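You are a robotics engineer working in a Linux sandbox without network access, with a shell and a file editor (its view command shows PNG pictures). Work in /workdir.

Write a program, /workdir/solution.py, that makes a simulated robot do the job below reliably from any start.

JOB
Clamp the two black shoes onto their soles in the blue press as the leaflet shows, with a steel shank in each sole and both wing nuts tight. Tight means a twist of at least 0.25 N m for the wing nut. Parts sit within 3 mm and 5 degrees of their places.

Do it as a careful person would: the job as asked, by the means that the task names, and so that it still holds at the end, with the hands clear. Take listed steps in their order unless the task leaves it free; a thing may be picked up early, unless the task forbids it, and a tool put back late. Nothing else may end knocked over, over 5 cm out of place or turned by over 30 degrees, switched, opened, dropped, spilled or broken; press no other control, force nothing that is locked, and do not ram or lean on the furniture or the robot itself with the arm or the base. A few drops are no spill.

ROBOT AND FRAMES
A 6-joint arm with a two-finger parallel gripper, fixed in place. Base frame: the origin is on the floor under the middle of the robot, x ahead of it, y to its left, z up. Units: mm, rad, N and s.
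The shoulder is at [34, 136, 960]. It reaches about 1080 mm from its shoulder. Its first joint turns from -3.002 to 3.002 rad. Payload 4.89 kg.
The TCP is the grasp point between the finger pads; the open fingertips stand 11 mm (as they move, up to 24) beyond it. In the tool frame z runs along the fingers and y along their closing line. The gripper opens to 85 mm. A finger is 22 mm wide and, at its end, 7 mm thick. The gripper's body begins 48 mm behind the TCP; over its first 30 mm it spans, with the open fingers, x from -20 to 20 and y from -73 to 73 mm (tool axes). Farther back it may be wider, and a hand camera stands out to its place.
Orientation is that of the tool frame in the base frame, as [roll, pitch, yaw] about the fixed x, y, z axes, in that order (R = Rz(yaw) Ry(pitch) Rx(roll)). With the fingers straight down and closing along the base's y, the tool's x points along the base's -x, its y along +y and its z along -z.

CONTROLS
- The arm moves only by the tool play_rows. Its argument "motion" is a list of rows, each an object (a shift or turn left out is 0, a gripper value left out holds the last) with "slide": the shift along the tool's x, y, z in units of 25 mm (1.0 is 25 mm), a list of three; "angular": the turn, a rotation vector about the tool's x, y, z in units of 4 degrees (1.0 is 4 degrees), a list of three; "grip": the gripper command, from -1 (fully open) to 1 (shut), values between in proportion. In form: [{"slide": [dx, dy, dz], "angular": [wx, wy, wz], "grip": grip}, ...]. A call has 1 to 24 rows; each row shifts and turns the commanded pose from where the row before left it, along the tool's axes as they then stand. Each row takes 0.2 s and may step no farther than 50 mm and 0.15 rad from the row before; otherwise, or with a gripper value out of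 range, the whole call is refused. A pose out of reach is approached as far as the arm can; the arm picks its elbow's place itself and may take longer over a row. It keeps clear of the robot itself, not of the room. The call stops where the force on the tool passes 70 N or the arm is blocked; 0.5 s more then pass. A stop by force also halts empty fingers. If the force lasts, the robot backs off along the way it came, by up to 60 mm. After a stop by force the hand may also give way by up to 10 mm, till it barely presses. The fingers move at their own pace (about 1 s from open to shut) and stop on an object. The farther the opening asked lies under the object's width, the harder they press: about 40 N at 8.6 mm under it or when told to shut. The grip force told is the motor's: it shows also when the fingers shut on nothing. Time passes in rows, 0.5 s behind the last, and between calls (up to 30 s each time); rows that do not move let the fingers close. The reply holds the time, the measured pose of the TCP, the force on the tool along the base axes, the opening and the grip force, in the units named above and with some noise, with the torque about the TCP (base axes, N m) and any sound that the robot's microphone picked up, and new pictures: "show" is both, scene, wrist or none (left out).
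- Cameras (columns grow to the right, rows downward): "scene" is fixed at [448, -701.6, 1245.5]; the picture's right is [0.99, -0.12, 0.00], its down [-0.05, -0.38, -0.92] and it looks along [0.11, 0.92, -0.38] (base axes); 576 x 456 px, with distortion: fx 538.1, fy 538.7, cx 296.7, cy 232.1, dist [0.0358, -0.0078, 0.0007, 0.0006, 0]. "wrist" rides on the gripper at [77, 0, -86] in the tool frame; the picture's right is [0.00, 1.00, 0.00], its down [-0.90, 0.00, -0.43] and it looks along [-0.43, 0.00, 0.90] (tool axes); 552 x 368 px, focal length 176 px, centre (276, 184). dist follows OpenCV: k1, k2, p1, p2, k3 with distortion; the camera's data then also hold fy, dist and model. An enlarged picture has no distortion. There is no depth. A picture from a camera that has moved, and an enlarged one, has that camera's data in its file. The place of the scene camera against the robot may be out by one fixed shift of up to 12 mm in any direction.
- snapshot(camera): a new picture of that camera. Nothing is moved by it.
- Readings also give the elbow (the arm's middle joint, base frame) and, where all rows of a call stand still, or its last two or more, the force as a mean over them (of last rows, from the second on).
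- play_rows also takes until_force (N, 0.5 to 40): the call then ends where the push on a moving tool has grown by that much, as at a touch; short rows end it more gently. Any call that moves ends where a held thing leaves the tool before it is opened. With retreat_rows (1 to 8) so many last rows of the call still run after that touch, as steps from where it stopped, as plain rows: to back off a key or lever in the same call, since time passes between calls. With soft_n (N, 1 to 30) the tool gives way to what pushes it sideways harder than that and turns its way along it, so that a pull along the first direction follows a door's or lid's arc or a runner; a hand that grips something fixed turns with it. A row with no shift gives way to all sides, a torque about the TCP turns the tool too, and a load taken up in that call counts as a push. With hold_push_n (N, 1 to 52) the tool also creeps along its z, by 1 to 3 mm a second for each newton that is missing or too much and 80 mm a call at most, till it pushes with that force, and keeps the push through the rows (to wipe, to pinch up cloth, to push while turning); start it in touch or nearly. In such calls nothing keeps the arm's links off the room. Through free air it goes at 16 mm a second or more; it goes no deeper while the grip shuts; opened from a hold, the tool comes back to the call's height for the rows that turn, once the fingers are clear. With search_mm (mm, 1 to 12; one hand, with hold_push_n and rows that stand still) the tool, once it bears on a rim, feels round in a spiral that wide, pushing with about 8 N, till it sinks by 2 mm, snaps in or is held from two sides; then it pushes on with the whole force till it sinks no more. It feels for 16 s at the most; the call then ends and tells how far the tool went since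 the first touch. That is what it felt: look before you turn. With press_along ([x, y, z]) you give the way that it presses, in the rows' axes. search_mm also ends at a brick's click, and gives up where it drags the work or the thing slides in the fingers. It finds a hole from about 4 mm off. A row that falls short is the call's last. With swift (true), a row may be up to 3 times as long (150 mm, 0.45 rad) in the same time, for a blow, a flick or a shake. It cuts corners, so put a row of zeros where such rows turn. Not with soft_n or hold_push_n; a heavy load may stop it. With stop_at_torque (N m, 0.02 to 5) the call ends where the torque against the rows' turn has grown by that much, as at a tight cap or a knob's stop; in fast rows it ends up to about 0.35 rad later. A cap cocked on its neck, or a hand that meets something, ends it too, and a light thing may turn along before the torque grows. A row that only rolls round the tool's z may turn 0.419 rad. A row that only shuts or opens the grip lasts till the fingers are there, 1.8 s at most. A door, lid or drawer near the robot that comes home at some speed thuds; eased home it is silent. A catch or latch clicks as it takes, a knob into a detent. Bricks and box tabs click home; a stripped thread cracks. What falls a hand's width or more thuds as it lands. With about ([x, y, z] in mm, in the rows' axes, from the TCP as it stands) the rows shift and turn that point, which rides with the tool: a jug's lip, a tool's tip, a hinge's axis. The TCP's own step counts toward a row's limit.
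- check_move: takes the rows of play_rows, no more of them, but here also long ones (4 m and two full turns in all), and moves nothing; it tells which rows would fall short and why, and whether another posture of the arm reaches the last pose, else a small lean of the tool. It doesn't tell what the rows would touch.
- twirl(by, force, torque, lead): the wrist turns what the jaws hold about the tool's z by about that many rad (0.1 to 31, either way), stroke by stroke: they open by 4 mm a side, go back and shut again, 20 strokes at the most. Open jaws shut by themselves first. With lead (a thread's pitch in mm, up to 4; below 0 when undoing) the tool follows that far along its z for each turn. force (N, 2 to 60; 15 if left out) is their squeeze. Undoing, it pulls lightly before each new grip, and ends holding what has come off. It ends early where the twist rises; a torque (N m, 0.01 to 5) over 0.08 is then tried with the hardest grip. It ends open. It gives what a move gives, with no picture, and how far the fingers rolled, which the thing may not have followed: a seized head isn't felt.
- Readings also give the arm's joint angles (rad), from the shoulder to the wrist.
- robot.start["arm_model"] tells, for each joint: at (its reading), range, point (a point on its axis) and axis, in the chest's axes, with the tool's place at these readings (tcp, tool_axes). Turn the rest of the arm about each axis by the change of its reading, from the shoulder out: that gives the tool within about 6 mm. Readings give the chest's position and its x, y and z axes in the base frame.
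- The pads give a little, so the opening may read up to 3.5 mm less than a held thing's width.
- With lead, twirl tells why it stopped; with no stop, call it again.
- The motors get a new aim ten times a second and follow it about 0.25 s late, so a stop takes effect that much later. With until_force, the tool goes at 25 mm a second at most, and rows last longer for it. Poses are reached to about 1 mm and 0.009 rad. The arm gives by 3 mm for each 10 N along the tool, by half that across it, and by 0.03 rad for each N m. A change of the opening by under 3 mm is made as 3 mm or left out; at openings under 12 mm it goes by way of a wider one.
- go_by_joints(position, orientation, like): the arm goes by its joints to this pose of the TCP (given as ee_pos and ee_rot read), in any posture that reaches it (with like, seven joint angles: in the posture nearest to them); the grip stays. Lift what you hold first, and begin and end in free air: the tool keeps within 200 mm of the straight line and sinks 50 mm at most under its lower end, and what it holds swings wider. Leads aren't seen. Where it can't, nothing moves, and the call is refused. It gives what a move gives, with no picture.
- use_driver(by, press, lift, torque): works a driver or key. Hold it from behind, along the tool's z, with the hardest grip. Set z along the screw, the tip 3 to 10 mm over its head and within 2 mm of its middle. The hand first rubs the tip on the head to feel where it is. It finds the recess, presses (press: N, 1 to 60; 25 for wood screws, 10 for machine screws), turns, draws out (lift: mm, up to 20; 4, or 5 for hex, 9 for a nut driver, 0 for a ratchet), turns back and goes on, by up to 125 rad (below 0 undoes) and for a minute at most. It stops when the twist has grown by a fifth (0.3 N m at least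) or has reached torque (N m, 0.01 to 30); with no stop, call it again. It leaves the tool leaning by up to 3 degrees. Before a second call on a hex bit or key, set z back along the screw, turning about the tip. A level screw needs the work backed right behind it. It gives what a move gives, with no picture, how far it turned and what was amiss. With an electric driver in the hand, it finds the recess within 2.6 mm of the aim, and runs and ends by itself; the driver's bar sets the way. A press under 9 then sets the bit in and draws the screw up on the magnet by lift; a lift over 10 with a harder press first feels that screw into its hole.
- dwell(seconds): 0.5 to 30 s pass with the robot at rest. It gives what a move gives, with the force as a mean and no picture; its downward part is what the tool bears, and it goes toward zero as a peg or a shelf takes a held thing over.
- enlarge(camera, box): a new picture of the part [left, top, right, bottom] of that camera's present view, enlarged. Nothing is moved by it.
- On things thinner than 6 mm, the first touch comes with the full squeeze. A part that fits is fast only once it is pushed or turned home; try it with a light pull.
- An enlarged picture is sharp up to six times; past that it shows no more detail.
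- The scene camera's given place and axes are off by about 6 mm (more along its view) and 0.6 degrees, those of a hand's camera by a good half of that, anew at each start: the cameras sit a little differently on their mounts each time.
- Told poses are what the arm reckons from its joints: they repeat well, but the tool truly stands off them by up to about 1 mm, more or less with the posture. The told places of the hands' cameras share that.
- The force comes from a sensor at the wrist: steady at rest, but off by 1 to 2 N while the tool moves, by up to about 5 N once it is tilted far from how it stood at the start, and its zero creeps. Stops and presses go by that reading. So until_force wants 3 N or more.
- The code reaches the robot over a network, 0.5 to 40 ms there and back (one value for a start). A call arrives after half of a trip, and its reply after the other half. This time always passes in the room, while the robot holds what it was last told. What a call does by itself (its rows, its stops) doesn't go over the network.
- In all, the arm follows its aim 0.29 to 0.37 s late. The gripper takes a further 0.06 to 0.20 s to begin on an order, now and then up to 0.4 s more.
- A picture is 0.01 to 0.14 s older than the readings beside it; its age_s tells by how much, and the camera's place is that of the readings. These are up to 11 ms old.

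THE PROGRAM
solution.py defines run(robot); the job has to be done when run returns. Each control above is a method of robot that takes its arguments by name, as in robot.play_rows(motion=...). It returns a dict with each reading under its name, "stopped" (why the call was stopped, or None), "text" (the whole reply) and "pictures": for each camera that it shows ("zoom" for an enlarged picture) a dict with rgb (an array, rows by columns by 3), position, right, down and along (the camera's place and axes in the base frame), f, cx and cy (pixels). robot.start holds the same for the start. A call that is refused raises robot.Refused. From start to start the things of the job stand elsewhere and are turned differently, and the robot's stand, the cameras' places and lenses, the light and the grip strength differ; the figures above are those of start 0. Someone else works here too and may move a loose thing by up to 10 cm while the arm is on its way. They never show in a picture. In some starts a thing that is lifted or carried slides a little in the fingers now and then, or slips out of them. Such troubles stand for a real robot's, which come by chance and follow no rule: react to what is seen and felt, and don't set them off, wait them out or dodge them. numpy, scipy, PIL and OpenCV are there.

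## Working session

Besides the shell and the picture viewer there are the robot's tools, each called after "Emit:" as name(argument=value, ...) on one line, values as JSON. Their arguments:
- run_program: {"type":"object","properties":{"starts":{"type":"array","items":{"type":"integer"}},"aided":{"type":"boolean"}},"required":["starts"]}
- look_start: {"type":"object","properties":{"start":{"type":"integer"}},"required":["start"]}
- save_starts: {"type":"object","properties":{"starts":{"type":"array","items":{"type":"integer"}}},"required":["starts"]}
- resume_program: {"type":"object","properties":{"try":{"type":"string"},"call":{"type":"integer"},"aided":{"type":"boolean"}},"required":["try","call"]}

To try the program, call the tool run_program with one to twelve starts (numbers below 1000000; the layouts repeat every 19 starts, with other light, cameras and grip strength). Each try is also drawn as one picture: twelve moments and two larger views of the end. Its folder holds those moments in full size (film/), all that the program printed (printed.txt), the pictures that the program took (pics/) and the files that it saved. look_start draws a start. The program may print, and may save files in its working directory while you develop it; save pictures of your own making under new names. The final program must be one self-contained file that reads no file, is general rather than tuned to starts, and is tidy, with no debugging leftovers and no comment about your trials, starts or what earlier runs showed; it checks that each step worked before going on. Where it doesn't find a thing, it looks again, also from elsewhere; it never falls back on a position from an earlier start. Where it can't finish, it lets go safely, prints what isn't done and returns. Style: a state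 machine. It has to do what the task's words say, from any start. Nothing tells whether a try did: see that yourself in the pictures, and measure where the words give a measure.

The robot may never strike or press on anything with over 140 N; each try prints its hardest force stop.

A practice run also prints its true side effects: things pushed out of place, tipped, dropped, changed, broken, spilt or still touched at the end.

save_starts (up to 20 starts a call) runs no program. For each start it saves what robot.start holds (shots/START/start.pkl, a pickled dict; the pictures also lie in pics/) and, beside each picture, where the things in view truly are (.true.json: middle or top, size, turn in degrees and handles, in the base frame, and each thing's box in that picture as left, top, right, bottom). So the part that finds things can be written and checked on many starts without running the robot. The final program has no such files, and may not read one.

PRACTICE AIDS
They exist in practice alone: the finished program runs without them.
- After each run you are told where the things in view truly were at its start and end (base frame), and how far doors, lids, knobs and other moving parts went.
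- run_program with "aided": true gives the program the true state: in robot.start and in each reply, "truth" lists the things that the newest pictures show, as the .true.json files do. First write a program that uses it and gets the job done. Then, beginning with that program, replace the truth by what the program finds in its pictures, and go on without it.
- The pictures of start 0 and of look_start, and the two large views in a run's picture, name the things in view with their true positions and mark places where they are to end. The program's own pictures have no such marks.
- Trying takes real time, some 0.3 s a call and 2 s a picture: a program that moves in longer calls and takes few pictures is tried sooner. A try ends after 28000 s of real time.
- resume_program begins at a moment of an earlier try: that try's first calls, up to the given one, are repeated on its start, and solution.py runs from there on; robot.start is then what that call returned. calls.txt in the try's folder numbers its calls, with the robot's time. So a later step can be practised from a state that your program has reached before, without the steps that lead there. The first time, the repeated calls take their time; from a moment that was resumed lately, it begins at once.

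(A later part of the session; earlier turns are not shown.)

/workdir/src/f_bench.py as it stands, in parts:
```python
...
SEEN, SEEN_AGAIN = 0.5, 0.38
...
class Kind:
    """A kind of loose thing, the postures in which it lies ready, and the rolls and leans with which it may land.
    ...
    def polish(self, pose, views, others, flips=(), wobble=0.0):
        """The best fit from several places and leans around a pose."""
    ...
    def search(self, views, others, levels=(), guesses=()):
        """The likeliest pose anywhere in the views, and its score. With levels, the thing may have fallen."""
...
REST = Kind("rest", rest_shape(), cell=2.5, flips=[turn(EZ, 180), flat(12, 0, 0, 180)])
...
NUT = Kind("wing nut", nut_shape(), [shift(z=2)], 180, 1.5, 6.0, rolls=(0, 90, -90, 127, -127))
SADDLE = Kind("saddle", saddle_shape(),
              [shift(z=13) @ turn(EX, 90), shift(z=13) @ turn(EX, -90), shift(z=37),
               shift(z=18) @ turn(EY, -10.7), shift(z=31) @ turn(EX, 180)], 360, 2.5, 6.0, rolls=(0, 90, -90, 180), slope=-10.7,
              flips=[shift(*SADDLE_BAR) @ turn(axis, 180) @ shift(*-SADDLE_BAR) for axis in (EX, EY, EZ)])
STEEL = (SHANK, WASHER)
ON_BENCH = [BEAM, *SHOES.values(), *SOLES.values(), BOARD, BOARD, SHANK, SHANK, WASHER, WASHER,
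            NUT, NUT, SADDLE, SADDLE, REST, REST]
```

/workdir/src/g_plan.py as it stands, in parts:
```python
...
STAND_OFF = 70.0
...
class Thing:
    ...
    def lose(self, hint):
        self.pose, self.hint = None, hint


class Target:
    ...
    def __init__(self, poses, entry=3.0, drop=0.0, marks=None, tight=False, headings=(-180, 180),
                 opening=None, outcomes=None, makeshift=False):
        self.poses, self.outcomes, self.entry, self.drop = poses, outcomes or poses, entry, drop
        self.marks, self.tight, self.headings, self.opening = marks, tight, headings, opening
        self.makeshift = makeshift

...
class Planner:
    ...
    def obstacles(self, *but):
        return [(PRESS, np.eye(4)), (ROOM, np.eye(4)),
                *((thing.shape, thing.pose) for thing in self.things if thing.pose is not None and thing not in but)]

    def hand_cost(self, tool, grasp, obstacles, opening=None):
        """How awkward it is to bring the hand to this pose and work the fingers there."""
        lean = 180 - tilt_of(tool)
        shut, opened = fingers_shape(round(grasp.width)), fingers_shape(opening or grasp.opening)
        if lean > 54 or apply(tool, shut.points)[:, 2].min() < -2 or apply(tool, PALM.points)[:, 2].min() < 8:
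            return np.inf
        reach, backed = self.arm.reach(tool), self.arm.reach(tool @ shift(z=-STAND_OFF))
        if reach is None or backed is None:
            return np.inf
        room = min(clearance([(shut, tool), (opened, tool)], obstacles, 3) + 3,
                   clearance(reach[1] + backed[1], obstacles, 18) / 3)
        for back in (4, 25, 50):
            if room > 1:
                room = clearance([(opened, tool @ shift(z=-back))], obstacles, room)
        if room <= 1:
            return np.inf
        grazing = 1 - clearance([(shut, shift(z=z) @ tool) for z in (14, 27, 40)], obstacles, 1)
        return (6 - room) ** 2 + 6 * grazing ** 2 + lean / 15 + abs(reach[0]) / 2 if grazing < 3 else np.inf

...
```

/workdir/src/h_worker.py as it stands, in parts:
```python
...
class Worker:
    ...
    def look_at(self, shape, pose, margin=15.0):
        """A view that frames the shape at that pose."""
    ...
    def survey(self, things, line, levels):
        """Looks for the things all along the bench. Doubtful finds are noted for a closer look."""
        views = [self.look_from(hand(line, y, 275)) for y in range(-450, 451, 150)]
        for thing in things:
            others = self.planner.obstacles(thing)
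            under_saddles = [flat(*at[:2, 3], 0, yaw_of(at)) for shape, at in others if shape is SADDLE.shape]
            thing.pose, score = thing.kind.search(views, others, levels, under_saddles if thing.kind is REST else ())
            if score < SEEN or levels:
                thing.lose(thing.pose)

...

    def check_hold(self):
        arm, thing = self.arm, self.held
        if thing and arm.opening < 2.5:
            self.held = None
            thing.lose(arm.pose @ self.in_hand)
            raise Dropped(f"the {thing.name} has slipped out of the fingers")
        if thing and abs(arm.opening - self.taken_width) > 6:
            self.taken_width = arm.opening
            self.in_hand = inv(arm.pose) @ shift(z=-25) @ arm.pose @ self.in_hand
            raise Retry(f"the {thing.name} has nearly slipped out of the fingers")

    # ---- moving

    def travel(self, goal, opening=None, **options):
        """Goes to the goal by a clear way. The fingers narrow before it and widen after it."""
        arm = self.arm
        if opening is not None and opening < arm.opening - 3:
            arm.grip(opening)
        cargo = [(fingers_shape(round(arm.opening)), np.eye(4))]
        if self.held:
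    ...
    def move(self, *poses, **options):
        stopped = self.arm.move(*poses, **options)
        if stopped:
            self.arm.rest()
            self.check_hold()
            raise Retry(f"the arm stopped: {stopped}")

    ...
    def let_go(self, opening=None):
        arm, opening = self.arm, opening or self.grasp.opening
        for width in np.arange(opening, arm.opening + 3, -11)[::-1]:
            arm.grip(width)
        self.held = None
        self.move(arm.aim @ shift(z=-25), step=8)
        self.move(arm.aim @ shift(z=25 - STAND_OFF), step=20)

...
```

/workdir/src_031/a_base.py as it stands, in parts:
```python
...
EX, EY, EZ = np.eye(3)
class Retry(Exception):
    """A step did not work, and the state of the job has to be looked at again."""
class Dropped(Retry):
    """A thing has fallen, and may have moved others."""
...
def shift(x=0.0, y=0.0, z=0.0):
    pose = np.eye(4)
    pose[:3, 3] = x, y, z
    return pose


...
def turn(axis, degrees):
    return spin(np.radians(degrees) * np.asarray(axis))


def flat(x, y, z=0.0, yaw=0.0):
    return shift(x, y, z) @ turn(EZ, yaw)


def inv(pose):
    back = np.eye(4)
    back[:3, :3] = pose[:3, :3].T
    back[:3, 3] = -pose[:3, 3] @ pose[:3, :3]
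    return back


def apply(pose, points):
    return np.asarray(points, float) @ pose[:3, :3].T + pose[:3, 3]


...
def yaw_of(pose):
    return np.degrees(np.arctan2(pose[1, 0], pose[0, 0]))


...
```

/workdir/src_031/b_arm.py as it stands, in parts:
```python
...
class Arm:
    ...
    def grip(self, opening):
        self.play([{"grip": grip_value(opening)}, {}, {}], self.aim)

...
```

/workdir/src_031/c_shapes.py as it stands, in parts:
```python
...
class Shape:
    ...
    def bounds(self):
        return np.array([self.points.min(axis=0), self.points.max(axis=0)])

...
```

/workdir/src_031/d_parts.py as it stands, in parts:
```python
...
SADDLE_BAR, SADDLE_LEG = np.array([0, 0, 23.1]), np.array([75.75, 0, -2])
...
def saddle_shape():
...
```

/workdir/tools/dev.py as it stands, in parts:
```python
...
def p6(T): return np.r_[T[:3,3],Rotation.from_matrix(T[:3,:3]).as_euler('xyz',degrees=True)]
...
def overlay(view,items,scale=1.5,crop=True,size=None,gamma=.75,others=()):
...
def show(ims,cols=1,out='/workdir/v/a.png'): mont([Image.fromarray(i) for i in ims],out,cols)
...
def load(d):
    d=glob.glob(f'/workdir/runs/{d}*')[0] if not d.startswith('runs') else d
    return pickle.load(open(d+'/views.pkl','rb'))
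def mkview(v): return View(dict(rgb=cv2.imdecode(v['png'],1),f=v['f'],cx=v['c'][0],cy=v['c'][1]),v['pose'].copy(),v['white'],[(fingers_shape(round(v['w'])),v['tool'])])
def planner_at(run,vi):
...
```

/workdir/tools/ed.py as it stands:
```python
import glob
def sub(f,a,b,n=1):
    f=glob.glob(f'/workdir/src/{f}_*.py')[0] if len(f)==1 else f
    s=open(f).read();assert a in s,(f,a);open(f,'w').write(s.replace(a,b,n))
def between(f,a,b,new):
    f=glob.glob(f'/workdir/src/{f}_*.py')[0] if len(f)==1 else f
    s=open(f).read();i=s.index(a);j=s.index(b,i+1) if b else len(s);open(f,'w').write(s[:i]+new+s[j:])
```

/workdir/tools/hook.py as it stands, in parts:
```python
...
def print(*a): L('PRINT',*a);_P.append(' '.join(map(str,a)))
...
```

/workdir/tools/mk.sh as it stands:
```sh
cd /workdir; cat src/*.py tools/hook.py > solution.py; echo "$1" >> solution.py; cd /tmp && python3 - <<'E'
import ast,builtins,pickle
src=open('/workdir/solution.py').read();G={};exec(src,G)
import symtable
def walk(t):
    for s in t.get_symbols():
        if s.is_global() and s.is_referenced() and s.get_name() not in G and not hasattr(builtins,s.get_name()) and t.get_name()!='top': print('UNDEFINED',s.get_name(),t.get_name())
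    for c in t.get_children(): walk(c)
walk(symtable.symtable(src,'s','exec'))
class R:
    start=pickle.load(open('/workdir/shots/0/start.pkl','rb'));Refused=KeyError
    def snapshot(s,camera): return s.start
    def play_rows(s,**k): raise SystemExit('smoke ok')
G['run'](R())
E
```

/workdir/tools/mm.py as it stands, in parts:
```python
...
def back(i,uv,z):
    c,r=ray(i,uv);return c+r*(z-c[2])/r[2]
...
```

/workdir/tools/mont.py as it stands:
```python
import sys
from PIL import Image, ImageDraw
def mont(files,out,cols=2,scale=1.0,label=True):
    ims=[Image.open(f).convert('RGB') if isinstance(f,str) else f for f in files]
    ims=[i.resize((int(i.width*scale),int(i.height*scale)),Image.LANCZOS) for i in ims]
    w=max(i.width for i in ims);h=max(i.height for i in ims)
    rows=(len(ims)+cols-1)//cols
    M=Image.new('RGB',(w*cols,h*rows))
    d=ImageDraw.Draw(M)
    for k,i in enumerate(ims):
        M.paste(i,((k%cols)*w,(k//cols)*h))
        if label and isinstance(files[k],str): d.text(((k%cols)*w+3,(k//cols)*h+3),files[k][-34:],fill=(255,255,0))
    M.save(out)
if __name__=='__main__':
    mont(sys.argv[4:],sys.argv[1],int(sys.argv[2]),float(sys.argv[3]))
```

```bash
cd /workdir && cat > /tmp/e.py <<'E'
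exec(open('/workdir/tools/ed.py').read())
between('h','    def let_go(','    # ---- wing nuts','''    def let_go(self, opening=0):
        """Opens the fingers and draws them back. A sole that clings to one is pressed down and let go anew."""
        arm, thing, tool = self.arm, self.held, self.arm.aim
        opening = max(opening, self.grasp.opening, arm.opening + 5)
        for last_try in (False, False, True):
            for width in np.arange(opening, self.grasp.width + 3, -11)[::-1]:
                arm.grip(width)
            self.held = None
            self.move(tool @ shift(z=-25), step=8)
            self.move(tool @ shift(z=-STAND_OFF), step=20)
            if last_try or thing.name != "sole" or not self.came_along(thing, tool):
                return
            arm.move(tool @ shift(z=5), step=4, until_force=7)
            arm.grip(0)

    def came_along(self, thing, left_at):
        """Whether the thing shows at one of the fingers rather than where the hand left it."""
        tool, play = self.arm.pose, (self.arm.opening - self.taken_width) / 2
        views, others = [self.look_at(thing.shape, tool @ self.in_hand)], self.planner.obstacles(thing)
        stayed, *came = (thing.kind.polish(carrier @ self.in_hand, views, others, wobble=4)[1]
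                         for carrier in (left_at, tool @ shift(y=play), tool @ shift(y=-play)))
        return max(came) > max(stayed, SEEN_AGAIN)

''')
E
python3 /tmp/e.py; cat > /tmp/t5.py <<'E'
exec(open('/workdir/tools/dev.py').read())
for run,vis,k in (('031_start225',[19],4),('031_start225',[13],3),('031_start226',None,3),('031_start222',None,3),('031_start227',None,3),('031_start223',None,3)):
    V,F=load(run)
    if vis is None: vis=[i for i in range(8,40) if 69<V[i]['w']<73 and abs(V[i]['tool'][1,3])<70 and V[i]['tool'][2,3]>100][:1]
    for vi in vis:
        j=planner_at(run,vi);w=j.worker;w.in_hand=V[vi]['in_hand'];w.taken_width=51;v=mkview(V[vi]);th=j.things[k];tool=V[vi]['tool'];play=10
        t=time.time()
        print(run,vi,[round(th.kind.polish(c@w.in_hand,[v],j.planner.obstacles(th),wobble=4)[1],2) for c in (tool@shift(z=70),tool@shift(y=play),tool@shift(y=-play))],time.time()-t)
E
python3 /tmp/t5.py
```

```text
031_start225 19 [np.float64(0.29), np.float64(0.83), np.float64(0.17)] 0.8344540596008301
031_start225 13 [np.float64(0.83), np.float64(0.15), np.float64(0.2)] 0.8629751205444336
031_start226 13 [np.float64(0.83), np.float64(0.17), np.float64(0.23)] 0.8148982524871826
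031_start222 19 [np.float64(0.84), np.float64(0.17), np.float64(0.21)] 0.8104109764099121
031_start227 13 [np.float64(0.84), np.float64(0.16), np.float64(0.22)] 0.7884113788604736
031_start223 23 [np.float64(0.81), np.float64(0.18), np.float64(0.21)] 0.8007330894470215
```

```bash
cd /workdir && cat > /tmp/e.py <<'E'
exec(open('/workdir/tools/ed.py').read())
sub('g','opening=None, outcomes=None','opening=0, outcomes=None')
sub('g','obstacles, opening=None):','obstacles, opening=0):')
E
python3 /tmp/e.py; cat > tools/es2.py <<'E'
# es2.py RUNS : redo the first survey offline; prints low scores, errors and the best false score for a third saddle
exec(open('/workdir/tools/dev.py').read())
from multiprocessing import Pool
def one(d):
    V,F=load(d);vs=[mkview(v) for v in V[:7]];j=planner_at(d[5:],0);Fi=inv(V[0]['frame']);out=[]
    tr={(t['name'],tuple(t['centre'])) for v in V[:7] for t in v['truth'] or [] if 'tilt' in t}
    KEY={'sole':'gum','shoe':'black','saddle':'press saddle'}
    for t in j.things: t.pose=None
    for t in j.things:
        others=j.planner.obstacles(t)
        us=[flat(*at[:2,3],0,yaw_of(at)) for s,at in others if s is SADDLE.shape]
        p,s=t.kind.search(vs,others,(),us if t.kind is REST else ())
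        e=99 if p is None else min([np.linalg.norm(apply(Fi,c)-apply(p,t.shape.bounds.mean(0))) for n,c in tr if KEY.get(t.name,t.name) in n],default=99)
        if s<.6 or e>4: out.append(f'{t.name} {s:.2f} e{e:.0f}')
        t.pose=p if s>SEEN else None
    for k in (SADDLE,REST): out.append(f'false {k.name} {k.search(vs,j.planner.obstacles())[1]:.2f}')
    return d[5:]+' '+'; '.join(out)
D=sorted(sum([glob.glob(f'runs/{a}*') for a in sys.argv[1:]],[]))
for r in Pool(2).imap(one,D): print(r,flush=True)
E
OMP_NUM_THREADS=1 timeout 570 python3 tools/es2.py 031 030 027_start128 027_start115 025_start96
```

```text
025_start96 false saddle 0.42; false rest 0.00
027_start115 false saddle 0.46; false rest 0.00
027_start128 false saddle 0.29; false rest 0.41
030_start209 false saddle 0.53; false rest 0.00
030_start210 false saddle 0.36; false rest 0.31
030_start211 false saddle 0.41; false rest 0.34
030_start212 false saddle 0.48; false rest 0.29
030_start213 false saddle 0.36; false rest 0.44
030_start214 false saddle 0.00; false rest 0.37
030_start215 wing nut 0.00 e99; false saddle 0.50; false rest 0.32
030_start216 false saddle 0.36; false rest 0.35
030_start217 false saddle 0.34; false rest 0.00
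030_start218 false saddle 0.38; false rest 0.37
031_start219 false saddle 0.41; false rest 0.40
031_start220 false saddle 0.44; false rest 0.30
031_start221 false saddle 0.00; false rest 0.00
031_start222 false saddle 0.00; false rest 0.00
031_start223 false saddle 0.00; false rest 0.00
031_start224 false saddle 0.00; false rest 0.40
031_start225 false saddle 0.00; false rest 0.00
031_start226 false saddle 0.30; false rest 0.00
031_start227 wing nut 0.00 e99; false saddle 0.34; false rest 0.40
031_start237 false saddle 0.41; false rest 0.00
```

```bash
cd /workdir && cat > /tmp/t6.py <<'E'
exec(open('/workdir/tools/dev.py').read())
ims=[]
for run in ('030_start209','030_start215','030_start212','027_start115'):
    V,F=load(run);vs=[mkview(v) for v in V[:7]];j=planner_at(run,7)
    p,s=SADDLE.search(vs,j.planner.obstacles());print(run,s,p6(p))
    v=min(vs,key=lambda v:np.linalg.norm(v.eye-p[:3,3]));ims.append(overlay(v,[(SADDLE.shape,p)],.7,crop=False))
show(ims,4)
E
OMP_NUM_THREADS=2 python3 /tmp/t6.py; grep -h "search saddle" runs/02[789]_*/log.txt runs/03[01]_*/log.txt | awk '$1>40' | sed -E 's/.* s=([0-9.]+).*err \[ *([-0-9.]+) +([-0-9.]+) +([-0-9.]+) *\].*/\1 \2 \3/' | awk '{if ($2*$2+$3*$3<25) t=t" "$1; else f=f" "$1} END{print "true",t; print "false",f}'
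```

```text
030_start209 0.5304902803448354 [ -73.37 -513.47   44.7     6.92    0.43    7.79]
030_start215 0.5001357215964617 [ 33.53 488.92  38.47  -4.67  -5.82 175.06]
030_start212 0.4759977089909789 [  29.48 -466.14   23.67   -0.44   -7.09  -74.86]
027_start115 0.4632639059443786 [  42.8  -456.72   38.66 -178.83   -0.26 -169.39]
true  0.84 0.80 0.73 0.69 0.89 0.84 0.89 0.84 0.89 0.83 0.89 0.81 0.88 0.82 0.89 0.82 0.89 0.84 0.88 0.84 0.88 0.82 0.88 0.84 0.89 0.83 0.88 0.84 0.72 0.85 0.81 0.85 0.81 0.83 0.82 0.78 0.82 318 339 360 0.87 0.85 504 525 546 0.82 0.79 0.32 0.40 0.43 0.31 0.39 0.43 0.31 0.41 379 0.40 0.35 0.40 0.39 0.32 0.39 0.44 0.31 0.40
false  0.57 0.45 0.34 0.36 0.39 0.34 0.39 0.39 0.41 0.35 0.42 0.35
```

View /workdir/v/a.png

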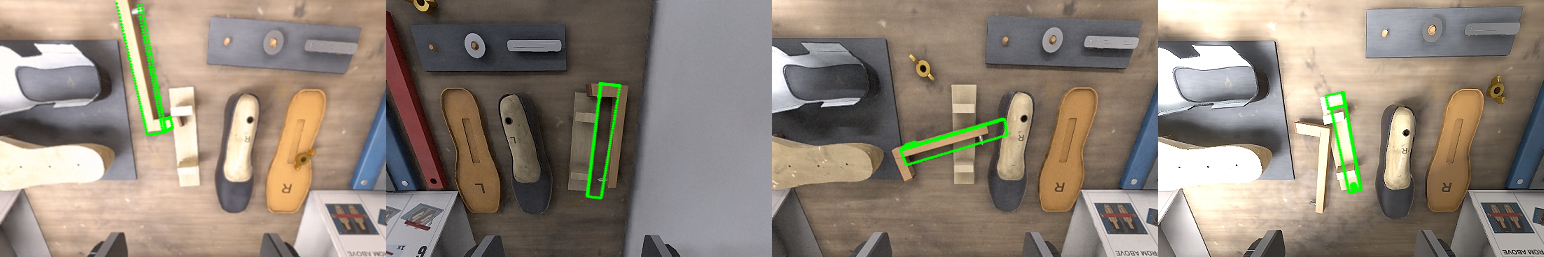

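```bash
cd /workdir && cat > /tmp/e.py <<'E'
exec(open('/workdir/tools/ed.py').read())
between('f','SADDLE = Kind(','STEEL =','''SADDLE = Kind("saddle", saddle_shape(),
              [shift(z=13) @ turn(EX, 90), shift(z=13) @ turn(EX, -90), shift(z=37),
               shift(z=18) @ turn(EY, -10.7), shift(z=31) @ turn(EX, 180)],
              360, 2.5, 6.0, rolls=(0, 90, -90, 180), slope=-10.7, sure=0.58,
              flips=[shift(*SADDLE_BAR) @ turn(axis, 180) @ shift(*-SADDLE_BAR) for axis in (EX, EY, EZ)])
''')
sub('h','if score < SEEN or levels:','if score < max(SEEN, thing.kind.sure) or levels:')
between('h','    def check_hold','    # ---- moving','''    def check_hold(self):
        arm, thing = self.arm, self.held
        if thing is None or arm.opening > 2.5 and abs(arm.opening - self.taken_width) < 6:
            return
        if arm.opening <= 2.5 or thing.kind in STEEL:
            self.held = None
            thing.lose(arm.pose @ self.in_hand)
            raise Dropped(f"the {thing.name} has slipped out of the fingers")
        self.taken_width = arm.opening
        self.in_hand = inv(arm.pose) @ shift(z=-25) @ arm.pose @ self.in_hand
        raise Retry(f"the {thing.name} has nearly slipped out of the fingers")

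''')
E
python3 /tmp/e.py; bash tools/mk.sh; cat src/a_base.py src/c_shapes.py
```

```text
UNDEFINED _rng _travel
UNDEFINED _rng call
"""Clamps a pair of shoes onto their soles in the sole press.

Lengths are in mm and poses are 4 x 4 matrices. Once the press is found, all poses are
given in the bench frame: its origin lies on the bench top under the middle of the press,
x runs from the heels to the toes, y to the left and z up.
"""
import collections
import contextlib
import copy
import enum
import functools
import itertools

import cv2
import numpy as np
from scipy.spatial import ConvexHull
from scipy.spatial.transform import Rotation

EX, EY, EZ = np.eye(3)


class Retry(Exception):
    """A step did not work, and the state of the job has to be looked at again."""


class Dropped(Retry):
    """A thing has fallen, and may have moved others."""


# ---------------------------------------------------------------- poses

def shift(x=0.0, y=0.0, z=0.0):
    pose = np.eye(4)
    pose[:3, 3] = x, y, z
    return pose


def spin(rotvec):
    pose = np.eye(4)
    pose[:3, :3] = cv2.Rodrigues(np.array(rotvec, float))[0]
    return pose


def turn(axis, degrees):
    return spin(np.radians(degrees) * np.asarray(axis))


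def flat(x, y, z=0.0, yaw=0.0):
    return shift(x, y, z) @ turn(EZ, yaw)


def inv(pose):
    back = np.eye(4)
    back[:3, :3] = pose[:3, :3].T
    back[:3, 3] = -pose[:3, 3] @ pose[:3, :3]
    return back


def apply(pose, points):
    return np.asarray(points, float) @ pose[:3, :3].T + pose[:3, 3]


def rotvec_of(matrix):
    return Rotation.from_matrix(matrix[:3, :3]).as_rotvec()


def nudged(pose, delta):
    """The pose shifted by delta[:3] and turned about its own origin by delta[3:]."""
    moved = spin(delta[3:]) @ pose
    moved[:3, 3] = pose[:3, 3] + delta[:3]
    return moved


def difference(start, goal):
    """The delta for which nudged(start, delta) is the goal."""
    return np.r_[goal[:3, 3] - start[:3, 3], rotvec_of(goal[:3, :3] @ start[:3, :3].T)]


def apart(a, b):
    """Distance in mm and angle in degrees between two poses."""
    delta = difference(a, b)
    return np.linalg.norm(delta[:3]), np.degrees(np.linalg.norm(delta[3:]))


def yaw_of(pose):
    return np.degrees(np.arctan2(pose[1, 0], pose[0, 0]))


def tilt_of(pose):
    return np.degrees(np.arccos(np.clip(pose[2, 2], -1, 1)))


def heading_of(tool):
    """The yaw of a hand with its fingers down, as hand() takes it."""
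    return np.degrees(np.arctan2(-tool[0, 1], tool[1, 1]))


def wrap(degrees, period=360.0):
    return (degrees + period / 2) % period - period / 2


def unit(vectors):
    vectors = np.asarray(vectors, float)
    return vectors / np.maximum(np.linalg.norm(vectors, axis=-1, keepdims=True), 1e-9)


def pointing(start, end):
    """A pose at the start whose z points to the end."""
    return shift(*start) @ turn(unit(unit(end - start) + EZ), 180)


def hand(x, y, z, yaw=0.0, pitch=0.0, roll=0.0):
    """A tool pose with the fingers down. At yaw 0 they close along y and the camera is on
    the -x side; pitch leans the hand toward its camera, and roll toward its -y finger."""
    return flat(x, y, z, yaw) @ turn(EX, roll) @ turn(EY, 180 - pitch)


# ---------------------------------------------------------------- shapes

def circle(radius, x=0.0, y=0.0, corners=24):
    angles = (np.arange(corners) + 0.5) * 2 * np.pi / corners
    return np.c_[np.cos(angles), np.sin(angles)] * radius / np.cos(np.pi / corners) + [x, y]


def rectangle(x0, x1, y0, y1):
    return np.array([[x0, y0], [x1, y0], [x1, y1], [x0, y1]], float)


def inset(outline, depth):
    """An anticlockwise outline moved inward."""
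    tangents = unit(unit(np.roll(outline, -1, axis=0) - outline) + unit(outline - np.roll(outline, 1, axis=0)))
    return outline + depth * tangents[:, ::-1] * [-1, 1]


def along(a, b, spacing):
    count = max(1, int(round(np.linalg.norm(b - a) / spacing)))
    return a + (b - a) * ((np.arange(count) + 0.5) / count)[:, None]


class Shape:
    """A thing's edges, as points with a tangent and the normals of the two faces that meet
    there, the convex solids that fill it, as sets of planes, and its colours."""

    def __init__(self, spacing, hiding=True):
        self.spacing, self.hiding = spacing, hiding
        self.edges = np.zeros((0, 4, 3))
        self.creased = np.zeros(0, bool)
        self.solids = []
        self.tints, self.skin = (), np.zeros((0, 3))

    @property
    def points(self):
        return self.edges[:, 0]

    def bounds(self):
        return np.array([self.points.min(axis=0), self.points.max(axis=0)])

    def ball(self):
        middle = self.bounds.mean(axis=0)
        return middle, np.linalg.norm(self.points - middle, axis=1).max()

    def painted(self, skin, *tints):
        """Sets the thing's colours, and points at which they show."""
        self.skin, self.tints = np.array(skin, float), tints
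        return self

    def edge(self, a, b, face, other_face, creased=True, pose=np.eye(4)):
        points = apply(pose, along(a, b, self.spacing))
        vectors = unit([b - a, face, other_face]) @ pose[:3, :3].T
        rows = np.concatenate([points[:, None], np.tile(vectors, (len(points), 1, 1))], axis=1)
        self.edges = np.concatenate([self.edges, rows])
        self.creased = np.r_[self.creased, [creased] * len(points)]

    def ring(self, outline, z, face=EZ, wall=1.0, pose=np.eye(4)):
        """A closed edge, anticlockwise; with wall=0 it shows only from the side of its face."""
        corners = np.c_[outline, np.broadcast_to(z, len(outline))]
        for a, b in zip(corners, np.roll(corners, -1, axis=0)):
            side = wall * unit(np.cross(b - a, EZ)) + (1 - wall) * face
            self.edge(a, b, face, side, pose=pose)
        return self

    def fill(self, outline, z0, z1, pose=np.eye(4)):
        corners = np.c_[outline, np.zeros(len(outline))]
        normals = np.r_[unit(np.cross(np.roll(corners, -1, axis=0) - corners, EZ)), [EZ, -EZ]]
        anchors = apply(pose, np.r_[corners, [EZ * z1, EZ * z0]])
        normals = normals @ pose[:3, :3].T
        self.solids.append(np.c_[normals, -np.sum(normals * anchors, axis=1)])
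        return self

    def prism(self, outline, z0, z1, pose=np.eye(4)):
        self.ring(outline, z1, EZ, pose=pose).ring(outline, z0, -EZ, pose=pose)
        corners = np.c_[outline, np.zeros(len(outline))]
        walls = unit(np.cross(np.roll(corners, -1, axis=0) - corners, EZ))
        if z1 - z0 > 1.5 * self.spacing:
            for corner, wall, previous in zip(corners, walls, np.roll(walls, 1, axis=0)):
                self.edge(corner + EZ * z0, corner + EZ * z1, wall, previous, wall @ previous < 0.5, pose)
        return self.fill(outline, z0, z1, pose)

    def box(self, x0, x1, y0, y1, z0, z1):
        return self.prism(rectangle(x0, x1, y0, y1), z0, z1)

    def loft(self, sections):
        """A smooth skin over a row of arches."""
        faces = unit(np.cross(sections[1:, :-1] - sections[:-1, 1:], sections[:-1, :-1] - sections[1:, 1:]))
        faces = np.pad(faces, ((1, 1), (1, 1), (0, 0)))
        faces[0], faces[-1], faces[:, 0], faces[:, -1] = -EX, EX, -EZ, -EZ
        for i, j in np.ndindex(sections.shape[:2]):
            if i + 1 < len(sections):
                self.edge(sections[i, j], sections[i + 1, j], faces[i + 1, j], faces[i + 1, j + 1], False)
            if j + 1 < sections.shape[1]:
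                self.edge(sections[i, j], sections[i, j + 1], faces[i, j + 1], faces[i + 1, j + 1], False)
        for arch, face in ((sections[0], -EX), (sections[-1], EX)):
            self.edge(arch[0], arch[-1], face, -EZ, False)
        for pair in zip(sections[:, ::2], sections[1:, ::2]):
            self.solids.append(ConvexHull(np.concatenate(pair)).equations + [0, 0, 0, 1])
        return self

    def narrowed(self, share):
        """The shape with its edges squeezed along y."""
        narrow = copy.copy(self)
        narrow.edges = self.edges * [1, share, 1]
        return narrow

    def distance(self, points):
        """A lower bound of the points' distance from the solids; negative inside."""
        nearest = np.full(len(points), np.inf)
        for planes in self.solids:
            nearest = np.minimum(nearest, (points @ planes[:, :3].T + planes[:, 3]).max(axis=1))
        return nearest

    def hides(self, eye, points, margin=-0.3):
        """Which of the points the solids, grown by the margin, hide from the eye."""
        hidden = np.zeros(len(points), bool)
        for planes in self.solids:
            outside = planes[:, :3] @ eye + planes[:, 3] - margin
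            slope = (points - eye) @ planes[:, :3].T + 1e-9
            crossing = -outside / slope
            enter = np.where(slope < 0, crossing, 0).max(axis=1)
            leave = np.where(slope > 0, crossing, 1).min(axis=1)
            hidden |= np.maximum(enter, 0) < np.minimum(leave, 1)
        return hidden

    def seen_from(self, eye):
        """The edges that show from the eye, and which of them are outlines."""
        facing = np.einsum("nij,nj->ni", self.edges[:, 2:], eye - self.points) > 0
        outline = facing[:, 0] != facing[:, 1]
        shown = np.flatnonzero(outline | (facing[:, 0] & self.creased))
        shown = shown[~self.hides(eye, self.points[shown])]
        return self.edges[shown], outline[shown]


def clearance(bodies, obstacles, enough):
    """The least gap between two lists of (shape, pose), up to enough."""
    least = enough
    for (body, body_pose), (obstacle, obstacle_pose) in itertools.product(bodies, obstacles):
        relative = inv(obstacle_pose) @ body_pose
        span = np.linalg.norm(apply(relative, body.ball[0]) - obstacle.ball[0])
        if span > body.ball[1] + obstacle.ball[1] + least:
            continue
        for solid, points in ((obstacle, apply(relative, body.points)),
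                              (body, apply(inv(relative), obstacle.points))):
            near = np.all((points > solid.bounds[0] - enough) & (points < solid.bounds[1] + enough), axis=1)
            if near.any():
                least = min(least, solid.distance(points[near]).min())
    return leastsmoke ok
```

```bash
cd /workdir && sed -i 's/if arm.opening <= 2.5 or thing.kind in STEEL:/if arm.opening <= 2.5 or thing.kind is WASHER:/' src/h_worker.py && bash tools/mk.sh
```

```text
UNDEFINED _rng _travel
UNDEFINED _rng callsmoke ok
```

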